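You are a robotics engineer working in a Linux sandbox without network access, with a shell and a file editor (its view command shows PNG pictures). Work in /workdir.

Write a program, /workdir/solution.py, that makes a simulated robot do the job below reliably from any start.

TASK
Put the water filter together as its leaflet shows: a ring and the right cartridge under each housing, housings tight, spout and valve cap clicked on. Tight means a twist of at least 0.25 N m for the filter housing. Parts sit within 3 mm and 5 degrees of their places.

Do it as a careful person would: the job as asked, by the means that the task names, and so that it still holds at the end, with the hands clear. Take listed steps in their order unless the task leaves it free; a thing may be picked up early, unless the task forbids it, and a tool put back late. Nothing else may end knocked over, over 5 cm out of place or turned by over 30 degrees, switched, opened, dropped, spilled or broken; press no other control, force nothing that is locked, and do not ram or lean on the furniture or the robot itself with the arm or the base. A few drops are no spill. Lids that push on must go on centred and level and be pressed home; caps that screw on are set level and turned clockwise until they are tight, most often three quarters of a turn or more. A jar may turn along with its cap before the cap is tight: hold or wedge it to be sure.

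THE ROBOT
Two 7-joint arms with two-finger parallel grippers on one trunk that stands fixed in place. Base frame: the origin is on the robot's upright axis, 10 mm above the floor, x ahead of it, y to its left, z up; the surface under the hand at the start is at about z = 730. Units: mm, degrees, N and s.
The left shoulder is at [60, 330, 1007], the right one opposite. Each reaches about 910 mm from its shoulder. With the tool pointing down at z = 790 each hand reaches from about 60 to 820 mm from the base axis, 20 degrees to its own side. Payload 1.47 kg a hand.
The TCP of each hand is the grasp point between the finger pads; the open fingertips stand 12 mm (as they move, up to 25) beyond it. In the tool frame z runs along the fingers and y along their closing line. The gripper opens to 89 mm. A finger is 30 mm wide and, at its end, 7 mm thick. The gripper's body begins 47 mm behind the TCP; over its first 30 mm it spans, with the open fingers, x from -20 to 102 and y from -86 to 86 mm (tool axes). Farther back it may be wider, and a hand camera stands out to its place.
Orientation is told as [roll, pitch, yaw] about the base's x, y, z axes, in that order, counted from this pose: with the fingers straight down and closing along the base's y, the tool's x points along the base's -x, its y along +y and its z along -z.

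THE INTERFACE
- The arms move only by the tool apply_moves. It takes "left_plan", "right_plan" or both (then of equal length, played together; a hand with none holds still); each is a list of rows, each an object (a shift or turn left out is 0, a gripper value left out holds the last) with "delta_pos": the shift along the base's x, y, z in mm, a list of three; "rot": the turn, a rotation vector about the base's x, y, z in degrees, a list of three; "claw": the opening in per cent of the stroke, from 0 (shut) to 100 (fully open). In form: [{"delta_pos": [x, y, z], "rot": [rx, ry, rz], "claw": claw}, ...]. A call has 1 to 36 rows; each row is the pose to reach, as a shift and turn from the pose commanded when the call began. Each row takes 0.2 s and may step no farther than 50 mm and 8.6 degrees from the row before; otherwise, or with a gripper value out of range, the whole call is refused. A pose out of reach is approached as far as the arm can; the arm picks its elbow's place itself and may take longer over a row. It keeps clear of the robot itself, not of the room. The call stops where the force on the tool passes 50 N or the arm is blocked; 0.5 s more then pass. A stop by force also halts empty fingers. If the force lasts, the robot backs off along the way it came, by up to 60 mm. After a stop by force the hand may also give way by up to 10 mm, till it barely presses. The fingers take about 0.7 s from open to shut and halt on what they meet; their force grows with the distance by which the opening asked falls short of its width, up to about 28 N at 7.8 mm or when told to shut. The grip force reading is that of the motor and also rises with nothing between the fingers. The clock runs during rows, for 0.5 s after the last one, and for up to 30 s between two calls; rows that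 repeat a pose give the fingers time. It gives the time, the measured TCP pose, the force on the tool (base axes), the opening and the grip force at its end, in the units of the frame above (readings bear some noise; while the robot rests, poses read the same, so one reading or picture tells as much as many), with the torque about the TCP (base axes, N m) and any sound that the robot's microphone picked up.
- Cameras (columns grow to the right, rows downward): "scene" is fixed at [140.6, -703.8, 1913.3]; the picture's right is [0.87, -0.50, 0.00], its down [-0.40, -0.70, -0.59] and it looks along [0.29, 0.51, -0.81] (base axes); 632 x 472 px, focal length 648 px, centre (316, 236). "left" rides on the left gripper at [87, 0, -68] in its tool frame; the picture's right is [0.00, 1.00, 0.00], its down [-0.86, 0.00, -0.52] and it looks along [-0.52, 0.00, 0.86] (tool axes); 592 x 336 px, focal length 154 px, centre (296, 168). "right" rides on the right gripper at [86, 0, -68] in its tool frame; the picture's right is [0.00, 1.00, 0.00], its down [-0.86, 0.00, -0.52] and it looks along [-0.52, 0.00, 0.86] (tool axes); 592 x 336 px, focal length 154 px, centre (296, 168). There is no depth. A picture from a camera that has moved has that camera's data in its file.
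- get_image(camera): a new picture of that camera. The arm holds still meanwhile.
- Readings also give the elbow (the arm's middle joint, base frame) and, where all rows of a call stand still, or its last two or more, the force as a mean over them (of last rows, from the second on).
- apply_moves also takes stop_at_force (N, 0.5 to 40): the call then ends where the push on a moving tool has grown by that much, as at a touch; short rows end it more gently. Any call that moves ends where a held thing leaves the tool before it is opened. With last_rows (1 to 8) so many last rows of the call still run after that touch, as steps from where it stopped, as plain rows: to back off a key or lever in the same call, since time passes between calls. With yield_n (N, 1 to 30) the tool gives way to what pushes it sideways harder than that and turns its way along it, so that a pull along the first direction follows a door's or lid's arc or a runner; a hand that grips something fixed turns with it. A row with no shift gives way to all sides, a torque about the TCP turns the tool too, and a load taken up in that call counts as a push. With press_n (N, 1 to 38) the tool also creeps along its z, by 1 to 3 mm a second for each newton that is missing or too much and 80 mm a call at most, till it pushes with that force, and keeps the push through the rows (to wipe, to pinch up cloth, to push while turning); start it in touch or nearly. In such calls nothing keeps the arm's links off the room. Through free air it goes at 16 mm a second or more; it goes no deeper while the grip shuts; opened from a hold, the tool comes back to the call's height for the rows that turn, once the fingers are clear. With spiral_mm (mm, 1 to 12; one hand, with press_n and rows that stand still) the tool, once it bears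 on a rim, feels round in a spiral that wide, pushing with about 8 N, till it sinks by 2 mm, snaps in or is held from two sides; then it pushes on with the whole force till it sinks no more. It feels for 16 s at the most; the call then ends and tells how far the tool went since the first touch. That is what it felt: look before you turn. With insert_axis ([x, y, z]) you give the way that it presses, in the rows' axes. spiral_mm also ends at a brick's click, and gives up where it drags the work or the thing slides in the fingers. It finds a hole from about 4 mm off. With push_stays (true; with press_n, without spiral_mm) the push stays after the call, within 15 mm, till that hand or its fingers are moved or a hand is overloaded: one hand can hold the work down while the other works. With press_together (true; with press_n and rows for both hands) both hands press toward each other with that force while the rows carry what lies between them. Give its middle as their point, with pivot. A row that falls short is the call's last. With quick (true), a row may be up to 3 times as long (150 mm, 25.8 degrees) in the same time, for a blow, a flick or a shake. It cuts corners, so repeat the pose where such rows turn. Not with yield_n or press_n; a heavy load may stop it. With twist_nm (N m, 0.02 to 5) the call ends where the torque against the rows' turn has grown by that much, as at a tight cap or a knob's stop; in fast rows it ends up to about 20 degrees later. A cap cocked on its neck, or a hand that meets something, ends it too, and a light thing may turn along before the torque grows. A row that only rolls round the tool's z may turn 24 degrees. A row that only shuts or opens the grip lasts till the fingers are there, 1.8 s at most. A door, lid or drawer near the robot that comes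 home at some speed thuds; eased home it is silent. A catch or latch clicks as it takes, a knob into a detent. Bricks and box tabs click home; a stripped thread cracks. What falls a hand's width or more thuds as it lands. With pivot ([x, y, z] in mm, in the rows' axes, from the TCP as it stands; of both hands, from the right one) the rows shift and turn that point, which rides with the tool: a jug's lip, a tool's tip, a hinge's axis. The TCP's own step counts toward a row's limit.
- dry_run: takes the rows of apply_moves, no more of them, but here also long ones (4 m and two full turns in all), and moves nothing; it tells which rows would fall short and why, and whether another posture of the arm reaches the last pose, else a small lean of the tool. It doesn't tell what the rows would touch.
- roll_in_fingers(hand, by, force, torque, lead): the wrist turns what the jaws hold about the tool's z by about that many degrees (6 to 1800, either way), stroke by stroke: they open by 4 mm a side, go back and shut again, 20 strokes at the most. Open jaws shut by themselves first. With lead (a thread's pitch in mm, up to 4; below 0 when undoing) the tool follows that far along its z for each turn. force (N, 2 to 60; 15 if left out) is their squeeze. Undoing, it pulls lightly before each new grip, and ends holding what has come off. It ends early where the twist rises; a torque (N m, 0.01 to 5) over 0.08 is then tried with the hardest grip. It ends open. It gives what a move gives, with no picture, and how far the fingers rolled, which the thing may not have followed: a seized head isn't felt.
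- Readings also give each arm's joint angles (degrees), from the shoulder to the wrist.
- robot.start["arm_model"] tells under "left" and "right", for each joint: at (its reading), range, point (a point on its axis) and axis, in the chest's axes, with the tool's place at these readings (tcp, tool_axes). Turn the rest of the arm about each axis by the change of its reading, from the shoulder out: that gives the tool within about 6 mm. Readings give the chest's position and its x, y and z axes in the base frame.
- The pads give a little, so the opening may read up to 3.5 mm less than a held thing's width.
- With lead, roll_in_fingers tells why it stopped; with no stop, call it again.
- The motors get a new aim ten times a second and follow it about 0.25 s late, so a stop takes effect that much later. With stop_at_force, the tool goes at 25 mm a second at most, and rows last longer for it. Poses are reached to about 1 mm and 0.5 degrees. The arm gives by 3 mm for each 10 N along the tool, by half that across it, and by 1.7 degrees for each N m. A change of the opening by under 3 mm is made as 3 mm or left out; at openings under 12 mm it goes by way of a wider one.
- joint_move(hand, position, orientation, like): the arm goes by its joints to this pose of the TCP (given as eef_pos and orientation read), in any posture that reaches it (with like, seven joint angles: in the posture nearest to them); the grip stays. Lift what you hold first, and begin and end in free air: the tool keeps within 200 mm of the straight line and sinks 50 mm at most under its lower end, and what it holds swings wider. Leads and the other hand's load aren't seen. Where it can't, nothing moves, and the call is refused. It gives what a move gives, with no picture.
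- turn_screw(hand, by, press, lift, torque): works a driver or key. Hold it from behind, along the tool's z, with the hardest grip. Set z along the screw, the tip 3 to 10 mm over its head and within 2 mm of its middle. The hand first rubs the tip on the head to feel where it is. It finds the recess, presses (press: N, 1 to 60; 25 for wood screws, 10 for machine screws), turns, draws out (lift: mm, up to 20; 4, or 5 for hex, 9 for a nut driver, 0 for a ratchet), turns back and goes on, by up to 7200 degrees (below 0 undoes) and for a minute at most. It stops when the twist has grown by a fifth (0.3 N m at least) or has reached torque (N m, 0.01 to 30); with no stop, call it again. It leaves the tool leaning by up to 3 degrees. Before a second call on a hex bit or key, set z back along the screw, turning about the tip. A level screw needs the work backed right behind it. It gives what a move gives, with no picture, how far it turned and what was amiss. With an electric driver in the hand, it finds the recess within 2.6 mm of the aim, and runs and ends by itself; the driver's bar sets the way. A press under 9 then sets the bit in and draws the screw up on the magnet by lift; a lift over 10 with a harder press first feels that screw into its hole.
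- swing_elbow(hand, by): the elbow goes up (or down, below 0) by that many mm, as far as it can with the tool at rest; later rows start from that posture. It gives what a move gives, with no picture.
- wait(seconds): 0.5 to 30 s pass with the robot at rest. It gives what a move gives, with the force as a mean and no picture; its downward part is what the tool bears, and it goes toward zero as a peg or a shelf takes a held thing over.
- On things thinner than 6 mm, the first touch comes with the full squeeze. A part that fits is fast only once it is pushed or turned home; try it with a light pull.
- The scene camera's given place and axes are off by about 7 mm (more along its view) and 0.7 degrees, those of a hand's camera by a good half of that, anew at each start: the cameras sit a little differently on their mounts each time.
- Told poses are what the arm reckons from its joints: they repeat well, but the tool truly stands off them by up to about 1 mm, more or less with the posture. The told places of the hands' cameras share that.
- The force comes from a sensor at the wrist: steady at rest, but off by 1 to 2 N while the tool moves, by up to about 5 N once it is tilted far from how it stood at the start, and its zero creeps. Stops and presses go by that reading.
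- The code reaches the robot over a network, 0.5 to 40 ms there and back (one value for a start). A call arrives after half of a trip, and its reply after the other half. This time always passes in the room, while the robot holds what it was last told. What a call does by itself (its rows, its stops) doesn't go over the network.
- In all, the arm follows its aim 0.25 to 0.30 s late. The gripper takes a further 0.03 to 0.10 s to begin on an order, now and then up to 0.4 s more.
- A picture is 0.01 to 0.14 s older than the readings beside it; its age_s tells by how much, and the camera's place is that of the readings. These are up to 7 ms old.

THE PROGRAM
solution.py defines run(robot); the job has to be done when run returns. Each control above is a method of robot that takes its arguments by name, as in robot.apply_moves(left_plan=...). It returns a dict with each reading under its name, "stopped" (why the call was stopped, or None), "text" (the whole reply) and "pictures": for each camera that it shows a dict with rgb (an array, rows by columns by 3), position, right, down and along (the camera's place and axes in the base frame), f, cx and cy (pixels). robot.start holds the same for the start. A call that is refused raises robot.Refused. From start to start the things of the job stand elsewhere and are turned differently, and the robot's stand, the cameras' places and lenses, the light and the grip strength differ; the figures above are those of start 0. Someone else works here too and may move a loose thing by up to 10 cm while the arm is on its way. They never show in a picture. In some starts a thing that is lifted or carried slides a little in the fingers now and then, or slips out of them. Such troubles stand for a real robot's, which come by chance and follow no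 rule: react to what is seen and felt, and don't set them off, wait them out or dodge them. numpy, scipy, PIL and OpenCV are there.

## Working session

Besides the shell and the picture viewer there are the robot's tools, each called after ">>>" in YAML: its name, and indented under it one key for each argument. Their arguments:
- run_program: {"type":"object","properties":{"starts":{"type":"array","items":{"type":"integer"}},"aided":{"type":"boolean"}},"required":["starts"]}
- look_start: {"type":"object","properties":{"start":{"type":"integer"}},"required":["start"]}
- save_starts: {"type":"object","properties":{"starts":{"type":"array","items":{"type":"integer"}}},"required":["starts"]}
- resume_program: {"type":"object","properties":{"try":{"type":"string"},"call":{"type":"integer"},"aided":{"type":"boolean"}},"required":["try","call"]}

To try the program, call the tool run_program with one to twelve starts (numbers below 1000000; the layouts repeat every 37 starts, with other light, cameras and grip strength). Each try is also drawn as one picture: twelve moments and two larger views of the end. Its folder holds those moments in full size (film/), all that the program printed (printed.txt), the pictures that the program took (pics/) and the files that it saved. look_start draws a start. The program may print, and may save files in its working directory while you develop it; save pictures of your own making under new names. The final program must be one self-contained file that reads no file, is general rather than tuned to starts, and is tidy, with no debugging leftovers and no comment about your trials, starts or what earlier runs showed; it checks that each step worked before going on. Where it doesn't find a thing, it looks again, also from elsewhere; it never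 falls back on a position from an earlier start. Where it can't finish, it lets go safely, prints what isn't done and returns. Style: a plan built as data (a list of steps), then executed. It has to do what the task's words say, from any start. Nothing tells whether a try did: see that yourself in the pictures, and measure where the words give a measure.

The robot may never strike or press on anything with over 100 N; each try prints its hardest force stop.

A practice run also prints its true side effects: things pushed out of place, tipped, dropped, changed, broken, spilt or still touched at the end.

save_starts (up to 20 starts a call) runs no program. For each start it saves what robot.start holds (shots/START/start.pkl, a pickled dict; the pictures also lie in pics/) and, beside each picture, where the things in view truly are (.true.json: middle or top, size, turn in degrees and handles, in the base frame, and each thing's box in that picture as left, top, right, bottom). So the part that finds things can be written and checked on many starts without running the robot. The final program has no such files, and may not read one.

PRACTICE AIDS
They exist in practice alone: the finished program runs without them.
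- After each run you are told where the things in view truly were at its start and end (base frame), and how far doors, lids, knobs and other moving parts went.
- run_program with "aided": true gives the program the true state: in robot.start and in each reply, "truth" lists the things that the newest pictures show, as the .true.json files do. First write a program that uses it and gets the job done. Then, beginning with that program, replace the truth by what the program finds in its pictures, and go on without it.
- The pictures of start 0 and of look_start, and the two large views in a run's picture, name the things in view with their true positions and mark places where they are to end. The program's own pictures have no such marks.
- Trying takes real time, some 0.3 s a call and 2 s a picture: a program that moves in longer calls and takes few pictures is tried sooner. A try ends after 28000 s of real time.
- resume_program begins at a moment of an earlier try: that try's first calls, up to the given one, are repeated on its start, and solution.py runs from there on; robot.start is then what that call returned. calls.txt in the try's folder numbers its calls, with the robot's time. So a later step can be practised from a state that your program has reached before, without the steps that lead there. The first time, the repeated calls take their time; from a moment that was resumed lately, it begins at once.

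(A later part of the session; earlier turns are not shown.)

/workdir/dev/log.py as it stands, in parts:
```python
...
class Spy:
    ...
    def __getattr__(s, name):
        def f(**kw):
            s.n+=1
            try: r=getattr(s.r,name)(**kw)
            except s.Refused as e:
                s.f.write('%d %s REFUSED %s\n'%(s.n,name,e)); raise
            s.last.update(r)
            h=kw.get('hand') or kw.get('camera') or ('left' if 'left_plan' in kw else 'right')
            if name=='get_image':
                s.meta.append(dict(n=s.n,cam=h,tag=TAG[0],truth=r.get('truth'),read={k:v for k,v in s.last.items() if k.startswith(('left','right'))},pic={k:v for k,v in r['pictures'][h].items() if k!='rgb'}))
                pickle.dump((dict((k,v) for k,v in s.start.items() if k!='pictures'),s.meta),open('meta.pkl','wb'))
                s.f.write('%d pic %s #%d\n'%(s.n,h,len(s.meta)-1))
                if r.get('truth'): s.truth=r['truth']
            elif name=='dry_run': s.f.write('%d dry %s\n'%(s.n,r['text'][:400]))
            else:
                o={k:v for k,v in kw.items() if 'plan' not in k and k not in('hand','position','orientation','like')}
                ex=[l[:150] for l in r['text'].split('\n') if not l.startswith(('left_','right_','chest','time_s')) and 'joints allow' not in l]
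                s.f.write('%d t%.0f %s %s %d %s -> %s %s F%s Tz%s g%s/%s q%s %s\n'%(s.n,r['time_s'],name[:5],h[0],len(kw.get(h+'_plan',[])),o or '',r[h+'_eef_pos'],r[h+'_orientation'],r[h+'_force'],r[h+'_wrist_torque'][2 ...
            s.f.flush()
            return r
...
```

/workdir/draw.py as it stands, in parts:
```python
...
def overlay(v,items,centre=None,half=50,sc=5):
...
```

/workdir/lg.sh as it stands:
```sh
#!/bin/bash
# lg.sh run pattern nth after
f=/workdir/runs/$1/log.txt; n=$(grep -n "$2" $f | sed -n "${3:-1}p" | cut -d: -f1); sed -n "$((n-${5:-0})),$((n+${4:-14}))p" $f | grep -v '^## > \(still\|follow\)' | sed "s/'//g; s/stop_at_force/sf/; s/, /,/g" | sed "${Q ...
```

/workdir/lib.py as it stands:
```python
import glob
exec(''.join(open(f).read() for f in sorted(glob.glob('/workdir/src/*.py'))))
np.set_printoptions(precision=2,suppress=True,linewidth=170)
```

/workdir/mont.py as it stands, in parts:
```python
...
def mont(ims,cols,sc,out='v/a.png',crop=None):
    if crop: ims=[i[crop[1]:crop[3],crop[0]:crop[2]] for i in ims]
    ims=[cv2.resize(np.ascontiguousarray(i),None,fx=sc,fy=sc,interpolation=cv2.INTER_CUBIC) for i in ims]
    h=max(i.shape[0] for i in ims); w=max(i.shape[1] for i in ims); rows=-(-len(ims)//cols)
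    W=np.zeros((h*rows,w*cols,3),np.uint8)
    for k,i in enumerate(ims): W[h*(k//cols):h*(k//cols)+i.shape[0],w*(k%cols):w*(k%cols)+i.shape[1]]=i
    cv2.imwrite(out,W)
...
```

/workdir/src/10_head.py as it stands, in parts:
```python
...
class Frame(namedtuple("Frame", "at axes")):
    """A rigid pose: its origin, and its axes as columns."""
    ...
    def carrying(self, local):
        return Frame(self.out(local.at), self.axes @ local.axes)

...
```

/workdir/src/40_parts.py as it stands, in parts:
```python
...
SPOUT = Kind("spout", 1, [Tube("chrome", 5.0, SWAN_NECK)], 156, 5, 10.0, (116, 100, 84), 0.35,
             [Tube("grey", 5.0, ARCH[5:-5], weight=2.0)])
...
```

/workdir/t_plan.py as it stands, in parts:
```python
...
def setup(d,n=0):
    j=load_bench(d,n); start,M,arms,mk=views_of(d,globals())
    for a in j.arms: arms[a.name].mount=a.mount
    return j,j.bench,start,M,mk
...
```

```bash
cd /workdir && W=200 ./lg.sh 028_start78 '> pick spout' 1 14 0; echo; grep -n "50 N\|passed\|overload" runs/028_start100/log.txt | cut -c1-330
```

```text
## > pick spout [ 797.7 -216.6  833.2] ease 15.2 right lean 20/19 roll 4/6 goal [519.1  59.1 782.2]
247 t632 r 19  -> [765.9,-223.0,956.2] [-0.3,20.1,-168.4] F[0.5,0.4,-0.2] Tz-0.01 g49.2/0.0 
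248 pic right #50
## < still_there (True,0.82,)
249 t633 r 2  -> [767.5,-224.0,943.0] [0.0,19.8,-168.3] F[0.2,0.1,0.2] Tz0.0 g24.4/0.0 
250 t636 r 13 {sf: 4.0} -> [785.0,-220.4,889.2] [0.1,20.4,-168.2] F[0.3,0.2,0.0] Tz0.0 g24.4/0.1 
251 t637 r 1  -> [785.0,-220.6,888.9] [0.1,20.4,-168.2] F[0.2,0.2,0.0] Tz0.0 g10.0/28.1 
252 t639 r 7 {sf: 7.0} -> [785.0,-220.8,917.5] [0.1,20.5,-168.2] F[0.4,0.1,-0.6] Tz0.0 g10.0/27.9 
## < pick (([-33.4, -0. ,130.2]),([ 17.3,  0. ,-54.6]))
## > insert 
253 t643 r 17  -> [524.1,44.0,984.2] [-0.1,17.2,-137.3] F[0.6,0.5,0.3] Tz0.01 g0.0/20.6 [heard: thud,STOP 15 (right hand): the held thing left the tool; the commanded pose is now the measured one]
## PRINT spout clicked on: the part has slipped out
254 t645 r 5  -> [515.0,35.5,1022.1] [-0.1,17.2,-137.3] F[0.3,0.4,0.0] Tz0.01 g0.0/20.9 [heard: thud]
## > overview 

65:52 t108 apply l 8 {'stop_at_force': 3.0} -> [378.6, 213.8, 816.7] [0.1, -0.1, 135.2] F[-0.4, 0.2, 0.2] Tz0.01 g9.6/27.7 q[-101, 17, 118, 154, -25, 37, -6] ['stops so far: 1, the hardest at 50 N', 'stopped in row 8 (left hand): the force on the tool passed its limit at 50 N (the readings are from after the stop); the commanded
67:53 t109 apply l 1  -> [379.0, 213.8, 817.1] [0.1, -0.1, 135.2] F[0.3, 1.0, 1.7] Tz0.01 g13.2/0.1 q[-101, 17, 118, 154, -25, 37, -6] ['stops so far: 1, the hardest at 50 N']
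68:54 t110 apply l 2  -> [378.8, 213.4, 826.3] [0.0, -0.1, 135.2] F[0.0, 0.4, -0.1] Tz0.02 g13.6/0.2 q[-102, 19, 120, 153, -26, 40, -5] ['stops so far: 1, the hardest at 50 N']
70:55 t112 apply l 8  -> [361.6, 196.0, 862.1] [-0.2, 0.0, 106.2] F[-0.3, 0.2, 0.1] Tz0.01 g88.4/0.1 q[-100, 31, 123, 152, -34, 51, -24] ['stops so far: 1, the hardest at 50 N']
72:57 t116 apply l 18  -> [362.6, 196.7, 863.2] [0.2, -0.2, -153.9] F[-0.4, 0.1, -0.5] Tz0.0 g88.4/0.0 q[-119, 22, 142, 153, -18, 46, 64] ['stops so far: 1, the hardest at 50 N']
78:59 t121 apply l 16  -> [520.0, -133.8, 810.4] [0.0, 0.3, 135.0] F[-0.4, 0.4, -0.2] Tz0.0 g45.2/0.0 q[-115, -50, 150, 76, 26, 61, -13] ['stops so far: 1, the hardest at 50 N']
82:61 t122 apply l 2  -> [520.7, -133.4, 796.6] [0.0, -0.2, 135.0] F[-0.4, 0.3, -0.2] Tz0.01 g20.0/0.0 q[-115, -51, 150, 76, 26, 60, -13] ['stops so far: 1, the hardest at 50 N']
83:62 t125 apply l 9 {'stop_at_force': 3.0} -> [520.4, -134.0, 786.5] [0.0, -0.2, 135.0] F[-0.6, 0.7, 1.1] Tz0.01 g20.0/0.0 q[-115, -52, 151, 76, 27, 59, -14] ['stops so far: 1, the hardest at 50 N']
84:63 t126 apply l 1  -> [520.1, -134.5, 786.5] [0.0, -0.1, 135.0] F[-1.1, -0.5, 2.6] Tz0.01 g9.6/28.2 q[-115, -52, 151, 76, 27, 59, -14] ['stops so far: 1, the hardest at 50 N']
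85:64 t128 apply l 7 {'stop_at_force': 7.0} -> [519.5, -133.7, 813.4] [0.0, -0.2, 135.0] F[0.0, 0.4, -0.2] Tz0.01 g9.6/28.1 q[-114, -50, 149, 75, 26, 62, -13] ['stops so far: 1, the hardest at 50 N']
88:65 t131 apply l 15  -> [443.0, 177.8, 840.3] [0.1, 0.4, 164.8] F[0.0, 0.4, -0.4] Tz0.02 g9.6/27.8 q[-101, -1, 122, 140, 1, 40, 5] ['stops so far: 1, the hardest at 50 N']
94:67 t133 apply l 4 {'stop_at_force': 4.0} -> [440.9, 177.9, 829.2] [-0.1, -0.8, 165.2] F[-0.2, 0.3, -0.3] Tz0.01 g9.6/27.9 q[-101, -4, 123, 139, 6, 39, 3] ['stops so far: 1, the hardest at 50 N']
95:68 t134 apply l 1 {'stop_at_force': 4.0} -> [440.9, 178.1, 825.5] [-0.1, -0.8, 165.2] F[-0.1, 0.3, 0.1] Tz0.01 g9.6/27.9 q[-101, -5, 123, 139, 7, 39, 2] ['stops so far: 1, the hardest at 50 N']
96:69 t136 apply l 8 {'stop_at_force': 3.0} -> [440.4, 178.1, 816.7] [-0.1, -0.8, 164.8] F[-0.3, 0.2, 0.2] Tz0.01 g9.6/27.7 q[-101, -7, 124, 140, 10, 37, -1] ['stops so far: 1, the hardest at 50 N', "stopped in row 7 (left hand): the force on the tool changed by as much as was asked; the commanded pose now lies on the row's line
98:70 t136 apply l 1  -> [440.8, 178.8, 817.6] [0.0, -0.8, 164.8] F[-0.8, 3.1, 2.9] Tz-0.01 g13.2/0.2 q[-101, -7, 123, 140, 10, 38, -1] ['stops so far: 1, the hardest at 50 N']
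99:71 t137 apply l 2  -> [440.1, 177.3, 825.4] [-0.1, -0.8, 164.7] F[-0.2, 0.3, -0.2] Tz0.0 g13.6/0.0 q[-100, -5, 122, 140, 7, 39, 1] ['stops so far: 1, the hardest at 50 N']
101:72 t140 apply l 9  -> [436.0, 156.4, 862.5] [0.1, -0.2, -154.7] F[-0.3, 0.2, -0.2] Tz0.01 g88.8/0.0 q[-96, 3, 120, 137, -4, 44, 53] ['stops so far: 1, the hardest at 50 N']
103:74 t144 apply l 18  -> [436.6, 155.4, 862.7] [0.1, -0.1, 105.1] F[-0.4, 0.2, 0.0] Tz0.0 g88.8/0.0 q[-94, 3, 118, 137, -4, 44, -47] ['stops so far: 1, the hardest at 50 N']
109:76 t148 apply l 15  -> [572.2, -127.8, 811.0] [-0.1, 0.1, 60.0] F[-0.4, 0.4, 0.0] Tz0.02 g44.8/0.1 q[-121, -58, 149, 60, 29, 68, -91] ['stops so far: 1, the hardest at 50 N']
113:78 t150 apply l 2  -> [571.4, -128.0, 796.5] [-0.1, 0.1, 60.0] F[-0.4, 0.0, -0.2] Tz0.0 g19.6/0.1 q[-121, -59, 149, 61, 29, 66, -91] ['stops so far: 1, the hardest at 50 N']
114:79 t152 apply l 9 {'stop_at_force': 3.0} -> [572.7, -128.9, 786.2] [-0.1, 0.1, 60.0] F[-1.0, -0.1, 2.4] Tz0.01 g19.6/0.1 q[-121, -61, 149, 61, 30, 66, -91] ['stops so far: 1, the hardest at 50 N']
115:80 t153 apply l 1  -> [572.5, -128.7, 786.1] [-0.1, 0.1, 60.0] F[-0.9, 0.2, 2.3] Tz-0.01 g9.6/27.9 q[-121, -60, 149, 61, 30, 66, -91] ['stops so far: 1, the hardest at 50 N']
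116:81 t155 apply l 7 {'stop_at_force': 7.0} -> [572.6, -129.0, 812.9] [0.4, -0.2, 60.1] F[-0.1, 0.1, -0.3] Tz0.0 g9.6/28.2 q[-121, -59, 148, 58, 29, 70, -90] ['stops so far: 1, the hardest at 50 N']
119:82 t160 apply l 20  -> [503.9, 93.0, 840.0] [-0.1, 0.2, 164.9] F[-0.5, 0.1, 0.1] Tz0.0 g9.2/28.2 q[-94, -32, 117, 117, 36, 53, -12] ['stops so far: 1, the hardest at 50 N']
125:84 t161 apply l 4 {'stop_at_force': 4.0} -> [504.2, 92.0, 829.5] [0.0, -1.1, 164.9] F[0.0, 0.1, 0.4] Tz0.01 g9.2/28.1 q[-96, -34, 118, 116, 38, 54, -13] ['stops so far: 1, the hardest at 50 N']
126:85 t162 apply l 1 {'stop_at_force': 4.0} -> [502.8, 91.2, 824.3] [-0.1, -1.2, 164.9] F[-0.5, 0.1, 0.1] Tz0.01 g9.2/27.4 q[-96, -34, 119, 116, 38, 53, -13] ['stops so far: 1, the hardest at 50 N']
127:86 t164 apply l 8 {'stop_at_force': 3.0} -> [504.3, 92.1, 816.9] [0.0, -1.2, 164.9] F[-0.8, 0.6, 0.3] Tz0.01 g9.2/28.1 q[-98, -34, 121, 116, 38, 52, -13] ['stops so far: 1, the hardest at 50 N', "stopped in row 8 (left hand): the force on the tool changed by as much as was asked; the commanded pose now lies on the row's line
129:87 t165 apply l 1  -> [504.5, 90.7, 817.6] [0.1, -1.1, 165.2] F[-1.3, -1.7, 2.7] Tz0.02 g14.0/0.0 q[-98, -34, 121, 116, 38, 52, -13] ['stops so far: 1, the hardest at 50 N']
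130:88 t166 apply l 2  -> [504.2, 91.8, 825.8] [0.1, -1.1, 165.3] F[-0.5, 0.2, 0.0] Tz0.0 g14.0/0.0 q[-97, -34, 120, 116, 37, 53, -12] ['stops so far: 1, the hardest at 50 N']
132:89 t168 apply l 9  -> [511.0, 115.8, 862.1] [-0.1, -0.2, -155.7] F[-0.1, 0.3, 0.0] Tz0.01 g88.8/0.1 q[-90, -35, 108, 116, 40, 59, 22] ['stops so far: 1, the hardest at 50 N']
134:91 t173 apply l 18  -> [511.2, 114.4, 863.1] [-0.2, -0.1, 104.5] F[-0.2, 0.3, 0.1] Tz0.02 g88.8/0.0 q[-102, -22, 124, 118, 24, 52, -67] ['stops so far: 1, the hardest at 50 N']
140:93 t179 apply l 21  -> [447.8, 352.9, 889.9] [0.3, 0.2, -134.7] F[0.2, 0.0, -0.1] Tz0.01 g50.8/0.1 q[-120, 20, 119, 140, -22, 52, 59] ['stops so far: 1, the hardest at 50 N']
144:95 t180 apply l 2  -> [447.5, 352.0, 876.2] [-0.1, -0.1, -135.2] F[-0.4, 0.1, -0.1] Tz0.02 g50.8/0.0 q[-118, 18, 116, 141, -21, 49, 58] ['stops so far: 1, the hardest at 50 N']
145:96 t183 apply l 12 {'stop_at_force': 4.0} -> [447.7, 352.7, 823.7] [-0.1, -0.1, -135.2] F[-0.1, 0.1, -0.2] Tz0.02 g50.8/0.0 q[-107, 4, 103, 145, -6, 37, 46] ['stops so far: 1, the hardest at 50 N']
146:97 t184 apply l 1  -> [447.5, 352.7, 823.6] [-0.1, -0.1, -134.7] F[-0.1, 0.3, 0.2] Tz0.01 g36.8/28.0 q[-107, 4, 103, 145, -7, 37, 47] ['stops so far: 1, the hardest at 50 N']
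147:98 t186 apply l 7 {'stop_at_force': 7.0} -> [447.1, 352.5, 851.7] [-0.1, -0.1, -134.8] F[-0.3, 0.4, -0.4] Tz0.01 g36.8/28.1 q[-115, 13, 111, 143, -18, 44, 56] ['stops so far: 1, the hardest at 50 N']
150:99 t190 apply l 16  -> [361.7, 196.0, 903.1] [0.0, 0.3, 150.1] F[-0.3, 0.1, -0.2] Tz0.01 g36.8/27.8 q[-103, 36, 129, 149, -32, 60, 20] ['stops so far: 1, the hardest at 50 N']
156:101 t192 apply l 6 {'stop_at_force': 4.0} -> [361.7, 196.1, 880.3] [0.2, -0.2, 149.6] F[0.0, 0.5, -0.5] Tz0.02 g36.8/28.4 q[-102, 33, 126, 150, -32, 55, 19] ['stops so far: 1, the hardest at 50 N']
157:102 t193 apply l 1 {'stop_at_force': 4.0} -> [361.8, 196.1, 877.3] [0.2, -0.2, 150.1] F[-0.1, 0.4, -0.5] Tz0.01 g36.8/28.1 q[-102, 32, 126, 151, -32, 54, 19] ['stops so far: 1, the hardest at 50 N']
159:103 t196 apply l 12 {'stop_at_force': 4.0} -> [361.9, 195.7, 847.6] [-0.3, -0.3, 150.1] F[-0.2, 0.6, 0.5] Tz0.02 g36.8/28.0 q[-99, 28, 122, 153, -33, 48, 19] ['stops so far: 1, the hardest at 50 N', "stopped in row 12 (left hand): the force on the tool changed by as much as was asked; the commanded pose now lies on the row's
162:104 t197 apply l 1  -> [361.8, 195.7, 847.5] [-0.3, -0.3, 150.1] F[-0.3, 0.4, 0.0] Tz0.02 g46.0/0.0 q[-99, 28, 122, 153, -33, 48, 19] ['stops so far: 1, the hardest at 50 N']
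163:105 t199 apply l 7  -> [362.1, 195.1, 914.2] [0.2, -0.2, 150.1] F[-0.1, 0.0, 0.0] Tz0.01 g46.0/0.0 q[-102, 37, 130, 147, -31, 62, 20] ['stops so far: 1, the hardest at 50 N']
166:106 t204 apply l 14  -> [537.0, 365.1, 890.4] [-0.2, 0.0, -134.9] F[-0.1, 0.5, 0.0] Tz0.01 g50.8/0.1 q[-117, -19, 109, 121, 22, 55, 25] ['stops so far: 1, the hardest at 50 N']
170:108 t205 apply l 2  -> [535.7, 363.4, 875.8] [-0.2, 0.0, -134.9] F[-0.4, 0.3, -0.1] Tz0.01 g50.8/0.0 q[-119, -21, 111, 122, 24, 53, 23] ['stops so far: 1, the hardest at 50 N']
171:109 t208 apply l 12 {'stop_at_force': 4.0} -> [536.7, 364.4, 823.8] [0.4, -0.1, -134.9] F[-0.1, 0.5, 0.1] Tz0.02 g50.8/0.0 q[-126, -26, 120, 124, 33, 47, 18] ['stops so far: 1, the hardest at 50 N']
172:110 t209 apply l 1  -> [536.7, 364.4, 823.9] [0.4, -0.1, -134.9] F[0.1, 0.4, 0.0] Tz0.01 g36.8/28.1 q[-126, -26, 120, 124, 33, 47, 18] ['stops so far: 1, the hardest at 50 N']
173:111 t211 apply l 7 {'stop_at_force': 7.0} -> [537.2, 364.3, 851.4] [-0.2, 0.1, -134.9] F[-0.3, 0.5, -0.8] Tz0.0 g36.8/28.1 q[-122, -24, 115, 123, 28, 50, 20] ['stops so far: 1, the hardest at 50 N']
176:112 t215 apply l 16  -> [435.8, 155.3, 904.3] [0.0, -0.1, 150.0] F[-0.1, 0.4, -0.6] Tz0.01 g36.8/27.7 q[-86, 15, 114, 134, -17, 54, 8] ['stops so far: 1, the hardest at 50 N']
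182:114 t217 apply l 6 {'stop_at_force': 4.0} -> [437.0, 155.3, 880.8] [0.0, -0.1, 150.0] F[-0.2, 0.3, -0.6] Tz0.03 g36.8/27.7 q[-82, 11, 108, 136, -14, 49, 5] ['stops so far: 1, the hardest at 50 N']
183:115 t218 apply l 1 {'stop_at_force': 4.0} -> [436.6, 155.5, 877.2] [0.0, -0.1, 150.0] F[-0.1, 0.1, -0.6] Tz0.02 g36.8/28.1 q[-82, 10, 108, 136, -13, 48, 5] ['stops so far: 1, the hardest at 50 N']
185:116 t221 apply l 12 {'stop_at_force': 4.0} -> [436.3, 155.4, 848.0] [0.0, -0.1, 150.0] F[0.0, 0.5, 0.1] Tz0.01 g36.8/27.3 q[-73, -2, 98, 138, 2, 42, -7] ['stops so far: 1, the hardest at 50 N', "stopped in row 12 (left hand): the force on the tool changed by as much as was asked; the commanded pose now lies on the row's line
188:117 t222 apply l 1  -> [436.2, 155.4, 848.0] [0.0, -0.1, 150.0] F[0.1, 0.6, 0.3] Tz0.02 g45.6/0.0 q[-74, -2, 98, 138, 2, 42, -7] ['stops so far: 1, the hardest at 50 N']
189:118 t224 apply l 7  -> [436.4, 155.1, 914.0] [0.0, -0.2, 149.9] F[-0.3, 0.3, -0.2] Tz0.01 g45.6/0.0 q[-85, 18, 113, 133, -20, 56, 10] ['stops so far: 1, the hardest at 50 N']
192:119 t228 apply l 12  -> [343.7, 335.2, 890.4] [-0.1, -0.1, -150.2] F[-0.1, 0.3, -0.1] Tz0.01 g50.8/0.2 q[-133, 46, 133, 157, -36, 63, 58] ['stops so far: 1, the hardest at 50 N']
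196:121 t229 apply l 2  -> [344.0, 334.6, 876.2] [0.2, 0.1, -149.7] F[0.0, 0.3, 0.2] Tz0.01 g50.8/0.0 q[-133, 44, 131, 159, -37, 60, 59] ['stops so far: 1, the hardest at 50 N']
197:122 t232 apply l 12 {'stop_at_force': 4.0} -> [342.9, 335.2, 823.1] [0.1, 0.0, -150.2] F[-0.2, 0.2, -0.1] Tz0.02 g50.8/0.0 q[-130, 35, 123, 163, -42, 46, 59] ['stops so far: 1, the hardest at 50 N']
198:123 t234 apply l 1  -> [342.9, 335.1, 823.2] [0.2, 0.0, -150.2] F[-0.4, 0.3, 0.0] Tz0.02 g36.8/27.8 q[-130, 35, 123, 163, -42, 46, 59] ['stops so far: 1, the hardest at 50 N']
199:124 t236 apply l 7 {'stop_at_force': 7.0} -> [343.4, 334.9, 851.4] [-0.5, 0.0, -150.2] F[-0.2, 0.6, -0.9] Tz0.01 g36.8/28.2 q[-132, 40, 128, 160, -40, 54, 59] ['stops so far: 1, the hardest at 50 N']
202:125 t240 apply l 18  -> [510.2, 115.2, 903.3] [0.1, 0.0, 149.7] F[-0.3, 0.2, -0.8] Tz0.01 g36.8/27.6 q[-97, -19, 118, 116, 20, 57, -19] ['stops so far: 1, the hardest at 50 N']
208:127 t242 apply l 6 {'stop_at_force': 4.0} -> [510.6, 115.0, 879.9] [0.2, -0.1, 150.2] F[-0.5, 0.6, -1.1] Tz0.01 g36.8/27.9 q[-99, -22, 120, 117, 24, 54, -21] ['stops so far: 1, the hardest at 50 N']
209:128 t243 apply l 1 {'stop_at_force': 4.0} -> [510.9, 116.0, 876.7] [0.2, -0.1, 150.2] F[-0.3, 0.6, -0.9] Tz0.02 g36.8/27.7 q[-99, -22, 120, 117, 24, 54, -22] ['stops so far: 1, the hardest at 50 N']
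211:129 t246 apply l 12 {'stop_at_force': 4.0} -> [510.6, 114.8, 847.2] [-0.2, 0.3, 150.2] F[-0.7, -1.0, -0.2] Tz0.02 g36.8/28.0 q[-101, -25, 122, 119, 28, 50, -24] ['stops so far: 1, the hardest at 50 N', "stopped in row 12 (left hand): the force on the tool changed by as much as was asked; the commanded pose now lies on the ro
214:130 t247 apply l 1  -> [510.6, 115.5, 847.2] [-0.2, 0.3, 150.2] F[-0.2, 0.2, 0.1] Tz0.01 g46.0/0.2 q[-101, -25, 122, 119, 28, 50, -24] ['stops so far: 1, the hardest at 50 N']
215:131 t249 apply l 7  -> [510.6, 116.0, 914.1] [-0.2, 0.3, 150.2] F[-0.1, 0.4, -0.3] Tz0.01 g46.0/0.0 q[-94, -19, 114, 115, 20, 58, -19] ['stops so far: 1, the hardest at 50 N']
218:132 t255 apply l 13  -> [526.8, 447.8, 890.3] [0.1, -0.3, -165.1] F[-0.1, 0.1, -0.1] Tz0.02 g66.8/0.1 q[-127, -22, 108, 120, 26, 56, -18] ['stops so far: 1, the hardest at 50 N']
222:134 t257 apply l 2  -> [527.0, 448.6, 877.1] [0.1, -0.2, -165.1] F[0.0, 0.5, 0.0] Tz0.02 g66.8/0.1 q[-129, -24, 110, 121, 28, 55, -20] ['stops so far: 1, the hardest at 50 N']
223:135 t259 apply l 11 {'stop_at_force': 4.0} -> [526.2, 448.5, 827.6] [-0.1, 0.3, -165.1] F[-0.3, 0.1, -0.2] Tz0.02 g66.8/0.0 q[-134, -28, 117, 123, 34, 48, -24] ['stops so far: 1, the hardest at 50 N']
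224:136 t261 apply l 1  -> [526.5, 448.4, 828.7] [-0.2, 0.4, -165.1] F[-0.1, 0.4, 0.1] Tz0.01 g52.8/28.1 q[-134, -28, 117, 123, 34, 48, -23] ['stops so far: 1, the hardest at 50 N']
225:137 t263 apply l 7 {'stop_at_force': 7.0} -> [526.9, 448.4, 856.4] [0.3, 0.2, -165.0] F[-0.1, 0.5, -0.8] Tz0.01 g52.8/27.4 q[-131, -25, 113, 122, 30, 52, -21] ['stops so far: 1, the hardest at 50 N']
228:138 t266 apply l 15  -> [361.0, 197.3, 976.1] [-0.4, 0.5, 150.0] F[-0.1, 0.6, -0.9] Tz0.01 g52.8/27.9 q[-40, -49, 50, 140, 36, 79, -40] ['stops so far: 1, the hardest at 50 N']
229:139 t268 swing l 0 {'by': 54.36969111904364} -> [360.9, 196.5, 975.7] [-0.4, 0.5, 150.0] F[-0.4, 0.6, -0.7] Tz0.02 g52.8/27.6 q[-13, -34, 31, 142, 18, 68, -22] ['stops so far: 1, the hardest at 50 N']
< truncated lines 87-116 >
...434.9, 158.3, 924.5] [-0.1, 0.4, -164.4] F[-0.1, 0.5, -0.4] Tz0.0 g66.0/0.1 q[10, -8, 14, 133, 2, 55, 39] ['stops so far: 1, the hardest at 50 N']
291:175 t446 apply l 3  -> [434.9, 158.5, 934.4] [0.0, 0.4, -164.4] F[-0.1, 0.5, -0.4] Tz0.0 g66.0/0.0 q[10, -9, 14, 132, 2, 56, 38] ['stops so far: 1, the hardest at 50 N']
294:176 t450 apply l 14  -> [347.6, 427.0, 891.0] [0.2, -0.1, -164.9] F[-0.5, 0.2, -0.3] Tz0.01 g66.0/0.1 q[-6, -28, -13, 156, -7, 52, 2] ['stops so far: 1, the hardest at 50 N']
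298:178 t451 apply l 2  -> [349.0, 426.2, 877.4] [0.2, -0.1, -164.9] F[-0.4, 0.4, -0.4] Tz0.0 g66.0/0.1 q[-6, -26, -13, 157, -7, 49, 2] ['stops so far: 1, the hardest at 50 N']
299:179 t454 apply l 11 {'stop_at_force': 4.0} -> [348.3, 425.7, 826.7] [-0.3, 0.1, -164.9] F[-0.3, 0.7, -0.1] Tz0.0 g66.0/0.1 q[-6, -18, -14, 161, -8, 37, 2] ['stops so far: 1, the hardest at 50 N']
300:180 t456 apply l 1  -> [348.2, 425.8, 826.8] [-0.2, 0.1, -165.4] F[-0.2, 0.6, -0.3] Tz0.0 g52.8/28.0 q[-6, -18, -14, 161, -8, 37, 2] ['stops so far: 1, the hardest at 50 N']
301:181 t457 apply l 7 {'stop_at_force': 7.0} -> [349.2, 425.9, 854.9] [-0.2, 0.1, -165.4] F[-0.7, 0.3, -1.1] Tz0.0 g52.8/28.2 q[-6, -23, -13, 159, -8, 44, 2] ['stops so far: 1, the hardest at 50 N']
304:182 t462 apply l 18  -> [509.5, 114.8, 974.9] [0.1, 0.2, 150.3] F[-0.1, 0.8, -1.1] Tz0.0 g52.8/27.7 q[16, 5, 10, 110, -1, 65, -4] ['stops so far: 1, the hardest at 50 N']
310:184 t464 apply l 6 {'stop_at_force': 4.0} -> [507.6, 116.9, 952.0] [0.1, 0.1, 149.8] F[-0.3, 0.7, -0.8] Tz0.01 g52.8/28.0 q[16, 6, 10, 113, -1, 62, -4] ['stops so far: 1, the hardest at 50 N']
311:185 t464 apply l 1 {'stop_at_force': 4.0} -> [507.7, 116.8, 947.3] [0.1, 0.1, 149.8] F[-0.5, 0.3, -0.9] Tz0.0 g52.8/28.0 q[16, 6, 10, 113, -1, 61, -4] ['stops so far: 1, the hardest at 50 N']
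313:186 t469 apply l 19 {'stop_at_force': 4.0} -> [507.5, 115.6, 862.2] [-0.3, 0.0, 150.2] F[0.8, -0.2, -1.8] Tz-0.02 g52.8/27.1 q[16, 13, 10, 120, -3, 48, -2] ['stops so far: 1, the hardest at 50 N', "stopped in row 19 (left hand): the force on the tool changed by as much as was asked; the commanded pose now lies on the row's l
316:187 t470 apply l 1  -> [507.5, 116.5, 861.9] [-0.3, 0.0, 150.2] F[-0.4, 0.5, -0.1] Tz0.0 g62.0/0.0 q[16, 13, 10, 120, -3, 48, -2] ['stops so far: 1, the hardest at 50 N']
317:188 t472 apply l 6  -> [507.8, 116.3, 919.3] [0.1, 0.2, 150.2] F[-0.3, 0.1, -0.4] Tz0.01 g62.0/0.0 q[16, 8, 10, 116, -2, 56, -3] ['stops so far: 1, the hardest at 50 N']
319:189 t473 apply l 4  -> [508.3, 116.3, 928.5] [0.3, -0.2, 149.7] F[-0.2, 0.3, -0.3] Tz0.01 g66.8/0.1 q[16, 8, 10, 114, -1, 58, -4] ['stops so far: 1, the hardest at 50 N']
323:191 t474 apply l 2  -> [507.8, 116.0, 915.1] [-0.3, 0.0, 150.3] F[-0.3, 0.5, -0.3] Tz0.0 g66.8/0.2 q[16, 8, 10, 116, -2, 56, -3] ['stops so far: 1, the hardest at 50 N']
324:192 t477 apply l 11 {'stop_at_force': 5.0} -> [507.5, 116.1, 869.3] [0.2, 0.0, 149.8] F[-0.3, 0.5, 0.1] Tz0.01 g66.8/0.1 q[16, 12, 10, 119, -2, 49, -3] ['stops so far: 1, the hardest at 50 N']
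325:193 t538 roll_ l 0 {'by': 1080, 'force': 40, 'torque': 0.42, 'lead': 3} -> [507.4, 117.0, 863.8] [0.0, 0.0, -163.7] F[-0.3, 0.6, -0.6] Tz0.0 g66.0/0.0 q[19, 12, 7, 120, -2, 48, 43] ['stops so far: 1, the hardest at 50 N', 'fingers rolled: 725.0', 'strokes: 7', 'stopped: the twist at the wrist rose to the torque asked for']
326:194 t540 apply l 7  -> [507.0, 117.0, 924.0] [0.0, 0.0, -163.7] F[-0.3, 0.7, -0.5] Tz0.0 g66.0/0.0 q[19, 7, 7, 116, -1, 57, 43] ['stops so far: 1, the hardest at 50 N']
327:195 t541 apply l 3  -> [507.3, 116.9, 934.1] [0.0, 0.0, -163.7] F[-0.2, 0.4, -0.4] Tz0.01 g66.0/0.1 q[19, 7, 7, 114, -1, 59, 42] ['stops so far: 1, the hardest at 50 N']
330:196 t546 apply l 17  -> [369.5, 440.4, 1036.4] [0.3, 25.1, 179.7] F[0.3, 0.6, -0.4] Tz-0.04 g88.8/0.0 q[5, -55, -24, 153, -16, 55, -8] ['stops so far: 1, the hardest at 50 N']
331:197 t547 joint l 0  -> [370.0, 439.8, 1036.7] [0.0, 24.8, -179.9] F[0.3, 0.5, -0.8] Tz-0.03 g88.8/0.1 q[-39, -50, 10, 152, 24, 58, -40] ['stops so far: 1, the hardest at 50 N']
332:198 t553 apply r 23  -> [431.3, -317.2, 813.7] [0.0, -30.1, 105.0] F[-0.2, 0.0, 0.3] Tz-0.02 g40.8/0.0 q[-59, 10, 48, 138, 25, 51, 46] ['stops so far: 1, the hardest at 50 N']
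336:200 t554 apply r 2  -> [431.8, -316.9, 799.3] [0.0, -30.0, 105.0] F[-0.3, 0.0, 0.1] Tz-0.03 g40.8/0.1 q[-58, 13, 47, 138, 23, 48, 46] ['stops so far: 1, the hardest at 50 N']
337:201 t556 apply r 6 {'stop_at_force': 4.0} -> [431.8, -316.4, 776.4] [0.0, -30.1, 105.0] F[-0.3, 0.1, 0.2] Tz-0.03 g40.8/0.1 q[-56, 18, 45, 139, 21, 44, 47] ['stops so far: 1, the hardest at 50 N']
338:202 t557 apply r 1  -> [431.8, -316.5, 776.4] [0.0, -30.1, 105.0] F[-0.3, -0.1, 0.4] Tz-0.04 g26.8/28.0 q[-56, 18, 45, 139, 21, 44, 47] ['stops so far: 1, the hardest at 50 N']
339:203 t559 apply r 7 {'stop_at_force': 7.0} -> [431.4, -316.4, 804.5] [0.0, -30.1, 105.0] F[-0.2, 0.0, -0.1] Tz-0.03 g26.8/27.8 q[-57, 12, 46, 138, 24, 50, 46] ['stops so far: 1, the hardest at 50 N']
342:204 t564 apply r 22  -> [574.1, 45.4, 844.3] [0.1, -29.8, 134.9] F[-0.3, -0.1, 0.3] Tz-0.04 g26.8/27.8 q[0, 57, 45, 70, -8, 71, 79] ['stops so far: 1, the hardest at 50 N']
348:206 t566 apply r 4 {'stop_at_force': 4.0} -> [571.5, 48.1, 831.6] [-0.4, -30.2, 135.1] F[-0.2, -0.2, 0.1] Tz-0.03 g26.8/27.9 q[0, 57, 45, 72, -8, 69, 79] ['stops so far: 1, the hardest at 50 N']
349:207 t566 apply r 1 {'stop_at_force': 4.0} -> [571.5, 48.5, 827.4] [0.1, -29.8, 134.9] F[-0.4, 0.0, 0.1] Tz-0.03 g26.8/28.3 q[0, 58, 44, 71, -8, 69, 79] ['stops so far: 1, the hardest at 50 N']
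351:208 t568 apply r 7 {'stop_at_force': 4.0} -> [571.8, 48.3, 819.8] [0.1, -29.8, 134.9] F[-0.1, -0.6, -0.1] Tz-0.02 g26.8/27.4 q[0, 58, 44, 71, -8, 68, 79] ['stops so far: 1, the hardest at 50 N', "stopped in row 5 (right hand): the force on the tool changed by as much as was asked; the commanded pose now lies on the row's lin
352:209 t569 apply r 2  -> [571.8, 48.4, 820.0] [0.0, -29.9, 134.9] F[-1.4, -1.3, 3.1] Tz-0.02 g26.8/28.2 q[0, 58, 44, 71, -8, 68, 79] ['stops so far: 1, the hardest at 50 N']
353:210 t570 apply r 2  -> [571.5, 48.2, 815.1] [0.0, -29.8, 134.9] F[0.7, -0.4, -0.3] Tz-0.03 g26.8/28.1 q[0, 58, 44, 72, -8, 68, 78] ['stops so far: 1, the hardest at 50 N']
357:211 t571 apply r 2  -> [571.8, 48.3, 813.0] [0.1, -29.9, 134.9] F[-0.1, -0.3, 0.1] Tz-0.04 g26.8/27.5 q[1, 59, 44, 72, -8, 68, 78] ['stops so far: 1, the hardest at 50 N']
358:212 t572 apply r 2  -> [571.9, 48.4, 812.5] [0.0, -29.9, 134.9] F[-1.0, -1.3, 3.5] Tz-0.04 g26.8/28.0 q[1, 59, 44, 71, -8, 68, 78] ['stops so far: 1, the hardest at 50 N']
359:213 t573 apply r 2  -> [572.2, 48.3, 812.4] [0.0, -30.0, 134.9] F[-2.2, -2.6, 6.8] Tz-0.02 g26.8/27.5 q[1, 59, 44, 71, -8, 68, 78] ['stops so far: 1, the hardest at 50 N']
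360:214 t574 apply r 2  -> [572.1, 48.3, 812.3] [-0.2, -30.0, 135.0] F[-1.6, -2.3, 10.5] Tz-0.02 g26.8/27.9 q[0, 59, 44, 72, -8, 67, 78] ['stops so far: 1, the hardest at 50 N']
361:215 t575 apply r 2  -> [572.1, 48.3, 812.2] [-0.3, -30.1, 135.1] F[-2.9, -3.3, 13.7] Tz0.0 g26.8/27.8 q[0, 59, 44, 72, -8, 67, 78] ['stops so far: 1, the hardest at 50 N']
362:216 t576 apply r 2  -> [572.1, 47.9, 811.3] [-0.3, -30.2, 135.1] F[-2.8, -2.4, 16.5] Tz0.0 g26.8/27.7 q[0, 59, 44, 72, -8, 67, 78] ['heard: snap', 'stops so far: 1, the hardest at 50 N']
363:217 t577 apply r 2  -> [572.0, 47.9, 811.3] [-0.3, -30.0, 134.9] F[3.3, 2.5, 4.1] Tz-0.04 g26.8/28.1 q[0, 59, 43, 72, -8, 67, 78] ['stops so far: 1, the hardest at 50 N']
364:218 t578 apply r 2  -> [572.0, 47.9, 811.3] [-0.1, -30.0, 134.9] F[3.8, 3.5, 1.5] Tz-0.04 g26.8/27.8 q[0, 59, 43, 72, -8, 67, 78] ['stops so far: 1, the hardest at 50 N']
365:219 t578 apply r 2  -> [572.1, 47.9, 811.4] [0.1, -30.0, 134.8] F[1.3, 1.9, 1.5] Tz-0.05 g26.8/27.3 q[1, 59, 43, 71, -8, 68, 78] ['stops so far: 1, the hardest at 50 N']
366:220 t580 apply r 2  -> [572.2, 48.0, 811.4] [0.2, -30.0, 134.8] F[-0.2, 0.0, 2.5] Tz-0.03 g26.8/27.7 q[1, 59, 43, 71, -8, 68, 78] ['stops so far: 1, the hardest at 50 N']
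367:221 t580 apply r 1  -> [571.8, 47.6, 810.3] [0.2, -30.0, 134.8] F[-0.4, 0.0, 0.1] Tz-0.04 g35.2/0.0 q[1, 59, 43, 72, -8, 68, 78] ['stops so far: 1, the hardest at 50 N']
368:222 t582 apply r 5  -> [571.6, 47.7, 849.3] [0.2, -30.0, 134.8] F[-0.2, 0.1, 0.0] Tz-0.03 g35.2/0.0 q[1, 56, 44, 70, -6, 71, 79] ['stops so far: 1, the hardest at 50 N']
372:223 t586 apply r 15  -> [612.4, -227.5, 953.7] [0.0, -15.3, -172.7] F[-0.1, -0.1, -0.1] Tz-0.02 g49.2/0.0 q[-20, 41, 48, 71, -25, 94, 18] ['stops so far: 1, the hardest at 50 N']
376:225 t588 apply r 2  -> [608.0, -225.2, 939.9] [-0.3, -14.7, -172.6] F[-0.3, -0.3, 0.2] Tz-0.03 g24.4/0.0 q[-21, 40, 48, 76, -24, 91, 18] ['stops so far: 1, the hardest at 50 N']
377:226 t590 apply r 12 {'stop_at_force': 4.0} -> [594.2, -226.5, 888.9] [0.2, -14.8, -172.7] F[-0.2, 0.0, 0.0] Tz-0.01 g24.4/0.0 q[-25, 40, 49, 86, -26, 83, 20] ['stops so far: 1, the hardest at 50 N']
378:227 t592 apply r 1  -> [594.2, -226.5, 889.1] [0.2, -14.8, -172.7] F[0.0, 0.1, 0.2] Tz0.0 g10.0/27.9 q[-25, 40, 49, 86, -26, 83, 20] ['stops so far: 1, the hardest at 50 N']
379:228 t594 apply r 7 {'stop_at_force': 7.0} -> [594.2, -226.0, 916.5] [0.0, -15.2, -172.7] F[-0.2, -0.1, -0.4] Tz-0.02 g10.0/27.8 q[-24, 39, 49, 82, -25, 87, 20] ['stops so far: 1, the hardest at 50 N']
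382:229 t600 apply r 26  -> [597.3, 96.7, 970.3] [0.0, -16.3, -30.4] F[-0.3, 0.0, -0.2] Tz0.0 g10.0/27.9 q[17, 56, 61, 54, -62, 91, -88] ['stops so far: 1, the hardest at 50 N']
388:231 t602 apply r 8 {'stop_at_force': 4.0} -> [598.9, 94.6, 939.0] [-0.1, -16.3, -30.4] F[-0.2, 0.1, -0.5] Tz-0.01 g10.0/27.9 q[15, 56, 60, 59, -63, 87, -86] ['stops so far: 1, the hardest at 50 N']
389:232 t602 apply r 1 {'stop_at_force': 4.0} -> [599.4, 95.5, 937.3] [0.0, -16.4, -30.4] F[-0.1, -0.2, -0.5] Tz0.01 g10.0/28.3 q[15, 56, 60, 59, -63, 87, -86] ['stops so far: 1, the hardest at 50 N']
391:233 t605 apply r 9 {'stop_at_force': 4.0} -> [598.9, 95.5, 914.6] [0.1, -16.5, -30.4] F[-0.8, 0.1, 0.3] Tz0.01 g10.0/28.1 q[14, 57, 59, 62, -63, 84, -84] ['stops so far: 1, the hardest at 50 N']
394:234 t606 apply r 2  -> [598.5, 95.4, 916.6] [0.1, -16.5, -30.4] F[-0.4, -0.2, -0.5] Tz0.0 g10.0/28.2 q[14, 57, 59, 62, -63, 84, -84] ['stops so far: 1, the hardest at 50 N']
395:235 t607 apply r 2  -> [600.1, 97.6, 916.3] [-0.8, -16.4, -30.1] F[-2.9, -2.7, 1.0] Tz0.04 g10.0/27.8 q[16, 58, 59, 59, -63, 86, -85] ['stops so far: 1, the hardest at 50 N']
396:236 t608 apply r 2  -> [598.0, 93.6, 916.8] [0.7, -16.5, -30.5] F[0.7, 2.5, -1.7] Tz-0.03 g10.0/27.8 q[13, 56, 60, 64, -63, 83, -84] ['stops so far: 1, the hardest at 50 N']
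397:237 t609 apply r 2  -> [598.9, 95.4, 916.7] [0.0, -16.4, -30.4] F[-1.2, 0.0, 0.0] Tz0.01 g10.0/27.8 q[14, 57, 59, 62, -63, 84, -84] ['stops so far: 1, the hardest at 50 N']
398:238 t610 apply r 2  -> [598.5, 95.4, 914.8] [0.1, -16.5, -30.4] F[-1.1, 0.1, 0.4] Tz0.02 g10.0/27.6 q[14, 57, 59, 62, -63, 84, -84] ['stops so far: 1, the hardest at 50 N']
402:239 t611 apply r 2  -> [598.3, 95.6, 914.6] [0.1, -16.6, -30.4] F[-1.3, -0.1, 2.7] Tz0.02 g10.0/28.0 q[14, 57, 59, 62, -63, 84, -84] ['stops so far: 1, the hardest at 50 N']
403:240 t612 apply r 2  -> [598.3, 95.6, 914.6] [0.1, -16.6, -30.4] F[-1.9, -1.1, 6.9] Tz0.03 g10.0/27.3 q[14, 57, 59, 62, -63, 84, -84] ['stops so far: 1, the hardest at 50 N']
404:241 t612 apply r 2  -> [598.3, 95.7, 914.5] [0.1, -16.6, -30.4] F[-2.4, -1.8, 9.4] Tz0.03 g10.0/28.2 q[14, 57, 59, 62, -63, 84, -84] ['stops so far: 1, the hardest at 50 N']
405:242 t614 apply r 2  -> [598.2, 95.6, 914.5] [0.3, -16.6, -30.5] F[-1.8, -0.8, 12.9] Tz0.04 g10.0/27.7 q[14, 57, 59, 62, -63, 84, -84] ['stops so far: 1, the hardest at 50 N']
406:243 t614 apply r 2  -> [598.1, 95.5, 914.4] [0.4, -16.7, -30.5] F[-0.6, -0.7, 15.1] Tz0.04 g10.0/27.9 q[14, 57, 59, 63, -63, 84, -84] ['stops so far: 1, the hardest at 50 N']
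407:244 t615 apply r 2  -> [598.1, 95.5, 914.4] [0.4, -16.7, -30.6] F[-0.9, -1.2, 17.6] Tz0.03 g10.0/27.5 q[14, 57, 59, 63, -63, 84, -84] ['stops so far: 1, the hardest at 50 N']
408:245 t616 apply r 2  -> [598.1, 95.6, 914.4] [0.5, -16.7, -30.6] F[-1.8, -2.2, 21.5] Tz0.05 g10.0/28.1 q[14, 57, 59, 63, -63, 83, -84] ['stops so far: 1, the hardest at 50 N']
409:246 t617 apply r 2  -> [598.0, 95.5, 914.3] [0.6, -16.7, -30.6] F[-1.4, -1.5, 23.6] Tz0.03 g10.0/27.6 q[13, 57, 59, 63, -63, 83, -84] ['stops so far: 1, the hardest at 50 N']
410:247 t618 apply r 2  -> [598.3, 95.3, 914.2] [0.7, -16.6, -30.6] F[-2.2, -2.8, 27.4] Tz0.08 g10.0/28.0 q[13, 57, 59, 63, -63, 83, -84] ['stops so far: 1, the hardest at 50 N']
411:248 t619 apply r 2  -> [598.1, 95.2, 913.1] [0.8, -16.7, -30.5] F[-2.2, -2.3, 28.9] Tz0.12 g10.0/27.5 q[13, 56, 59, 64, -63, 83, -83] ['heard: snap', 'stops so far: 1, the hardest at 50 N']
412:249 t620 apply r 2  -> [598.0, 95.1, 913.1] [0.7, -16.7, -30.5] F[1.0, 0.9, 19.5] Tz0.1 g10.0/27.7 q[13, 56, 59, 64, -63, 83, -83] ['stops so far: 1, the hardest at 50 N']
413:250 t621 apply r 2  -> [598.0, 95.1, 913.1] [0.6, -16.7, -30.5] F[3.7, 4.4, 9.0] Tz0.05 g10.0/28.3 q[13, 56, 59, 64, -63, 83, -84] ['stops so far: 1, the hardest at 50 N']
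414:251 t622 apply r 2  -> [598.1, 95.1, 913.1] [0.5, -16.7, -30.4] F[1.3, 3.5, 3.0] Tz0.04 g10.0/27.7 q[13, 56, 58, 64, -62, 83, -84] ['stops so far: 1, the hardest at 50 N']
415:252 t623 apply r 2  -> [598.1, 95.2, 913.1] [0.4, -16.7, -30.4] F[0.2, 2.1, 2.5] Tz0.05 g10.0/27.5 q[14, 56, 58, 63, -62, 83, -84] ['stops so far: 1, the hardest at 50 N']
416:253 t624 apply r 2  -> [598.1, 95.2, 913.1] [0.3, -16.7, -30.4] F[0.4, 2.4, 1.3] Tz0.04 g10.0/27.8 q[14, 56, 58, 63, -62, 83, -84] ['stops so far: 1, the hardest at 50 N']
417:254 t625 apply r 2  -> [598.2, 95.3, 913.1] [0.2, -16.7, -30.4] F[-0.7, 0.3, 0.2] Tz0.05 g10.0/27.8 q[14, 56, 58, 63, -62, 83, -84] ['stops so far: 1, the hardest at 50 N']
418:255 t626 apply r 1  -> [598.2, 95.3, 913.1] [0.2, -16.7, -30.4] F[-0.4, -0.2, 0.0] Tz0.02 g18.8/0.1 q[14, 56, 58, 63, -62, 83, -84] ['stops so far: 1, the hardest at 50 N']
419:256 t628 apply r 7  -> [580.2, 105.2, 980.2] [-0.3, -16.4, -30.2] F[-0.1, -0.1, -0.1] Tz-0.01 g18.8/0.1 q[18, 54, 61, 55, -61, 92, -87] ['stops so far: 1, the hardest at 50 N']
422:257 t634 apply r 28  -> [370.2, -439.8, 1036.5] [0.1, 24.8, 179.9] F[-0.3, 0.2, 0.1] Tz0.0 g88.4/0.1 q[-146, 70, 140, 150, -44, 70, 16] ['stops so far: 1, the hardest at 50 N']
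423:258 t635 swing r 0 {'by': 81.09809694351884} -> [370.5, -439.4, 1036.3] [0.1, 24.7, 180.0] F[-0.1, 0.1, 0.2] Tz0.0 g88.4/0.0 q[-174, 54, 156, 153, -17, 55, -6] ['stops so far: 1, the hardest at 50 N']
424:259 t640 joint r 0  -> [370.2, -440.0, 1037.3] [-0.2, 25.2, 179.9] F[-0.2, -0.2, 0.0] Tz0.02 g88.4/0.1 q[-39, -50, 10, 152, 24, 58, -40] ['stops so far: 1, the hardest at 50 N']
```

```bash
cd /workdir && sed -i "s/and 'joints allow' not in l\]/and 'joints allow' not in l and 'stops so far' not in l]/" dev/log.py && Q='s/"*stops so far[^N]*N,*//' W=250 ./lg.sh 028_start100 '^52 t108' 1 1 12 | grep -v '^##'; for s in 84 92 94; do grep "< sink\|< gauge\|> gauge\|< is_sock\|> pick spout" runs/028_start$s/log.txt | sed -n '/> pick spout/,$p' | sed "s/## //; s/np.//; s/array//; s/< sink //; s/'//g; s/> pick spout.*/PICK/; s/False_, foot //" | head -30 | tr '\n' ' '; echo; done
```

```text
46 t98 l 7 {sf: 7.0} -> [429.7,-145.3,813.8] [-0.2,-0.2,135.1] F[0.0,0.1,-0.1] Tz0.0 g9.6/27.9 q[11,51,55,91,-46,63,33] 
47 t102 l 16  -> [378.7,212.4,841.0] [0.1,-0.1,135.0] F[-0.3,0.2,0.1] Tz0.01 g9.6/28.1 q[-88,39,107,150,-47,54,11] 
48 t103 swing l 0 {by: 49.33027593715883} -> [378.3,212.7,840.2] [0.1,0.0,134.8] F[0.0,0.1,0.1] Tz0.0 g9.6/28.1 q[-105,22,123,152,-27,43,-5] 
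49 pic left #15
50 t105 l 4 {sf: 4.0} -> [378.5,212.7,830.7] [-0.2,0.3,135.2] F[-0.5,0.0,0.1] Tz0.01 g9.6/27.9 q[-104,20,122,153,-27,40,-4] 
51 t106 l 3 {sf: 4.0} -> [378.0,213.6,825.2] [0.2,0.6,134.7] F[-0.5,-0.2,0.0] Tz0.01 g9.6/28.0 q[-103,19,120,154,-27,39,-6] 
52 t108 l 8 {sf: 3.0} -> [378.6,213.8,816.7] [0.1,-0.1,135.2] F[-0.4,0.2,0.2] Tz0.01 g9.6/27.7 q[-101,17,118,154,-25,37,-6] [STOP 8 (left hand): the force on the tool passed its limit at 50 N (the readings are from after the stop); the commanded pose
PICK PICK (53.7) > gauge [-34.9   0.  130.8] < gauge [-36.   -0.  134.2] (49.9) (49.7) (49.7) (49.7) (50.0) (True_, foot 34.4) < is_socketed True PICK (54.0) > gauge [-51.8   0.   85.6] < gauge [-53.9   0.   89.2] (True_, foot 38.6) < is_socketed True PICK (55.0) > gauge [-31.    0.  130.2] < gauge [-31.    0.  130.2] (56.1) (55.4) (55.3) (True_, foot 36.0) < is_socketed False (55.2) (54.9) (54.6) 
PICK (52.4) > gauge [-56.2   0.   62.6] < gauge [-57.7   0.   64.3] (49.9) (50.4) (50.2) (49.8) (49.8) (49.9) (49.5) (49.5) (49.4) (49.1) (49.4) (48.7) (True_, foot 33.0) < is_socketed True PICK (53.7) > gauge [-96.7  -0.   94.4] < gauge [-99.3   0.   97.1] (49.9) (True_, foot 35.5) < is_socketed True 
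PICK (53.9) > gauge [-56.7   0.   61.8] < gauge [-59.4   0.   64.8] (50.1) (49.6) (51.2) (True_, foot 33.3) < is_socketed False (51.8) (True_, foot 33.3) < is_socketed False (True_, foot 33.1) < is_socketed False (True_, foot 32.0) < is_socketed False (True_, foot 32.5) < is_socketed False (True_, foot 32.8) < is_socketed False (52.6) (True_, foot 32.6) < is_socketed False (True_, foot 32.9) < is_socketed False (True_, foot 32.2) < is_socketed False (True_, foot 33.2) < is_socketed False (True_, foot 33.4) 
```

```bash
cd /workdir && export OMP_NUM_THREADS=1 && cat > t_sh2.py <<'E'
from t_plan import *; from draw import *; from mont import mont
ims=[]
for a in sys.argv[1:]:
    d,*ks=a.split(':'); j,b,start,M,mk=setup(d)
    ms=[m for m in M if 'held' in m and 'spout' in m['held'][0]]
    for k in ks:
        m=ms[int(k)]; v=mk(m); f=v.tool.carrying(Frame(*m['held'][1])); ims.append(overlay(v,[(SPOUT.shapes,f)],sc=1.4))
mont(ims,3,1,crop=(160,0,670,470))
E
python t_sh2.py 028_start84:0:1 028_start92:0:1 028_start94:0 028_start83:0
```

```text
(no output)
```

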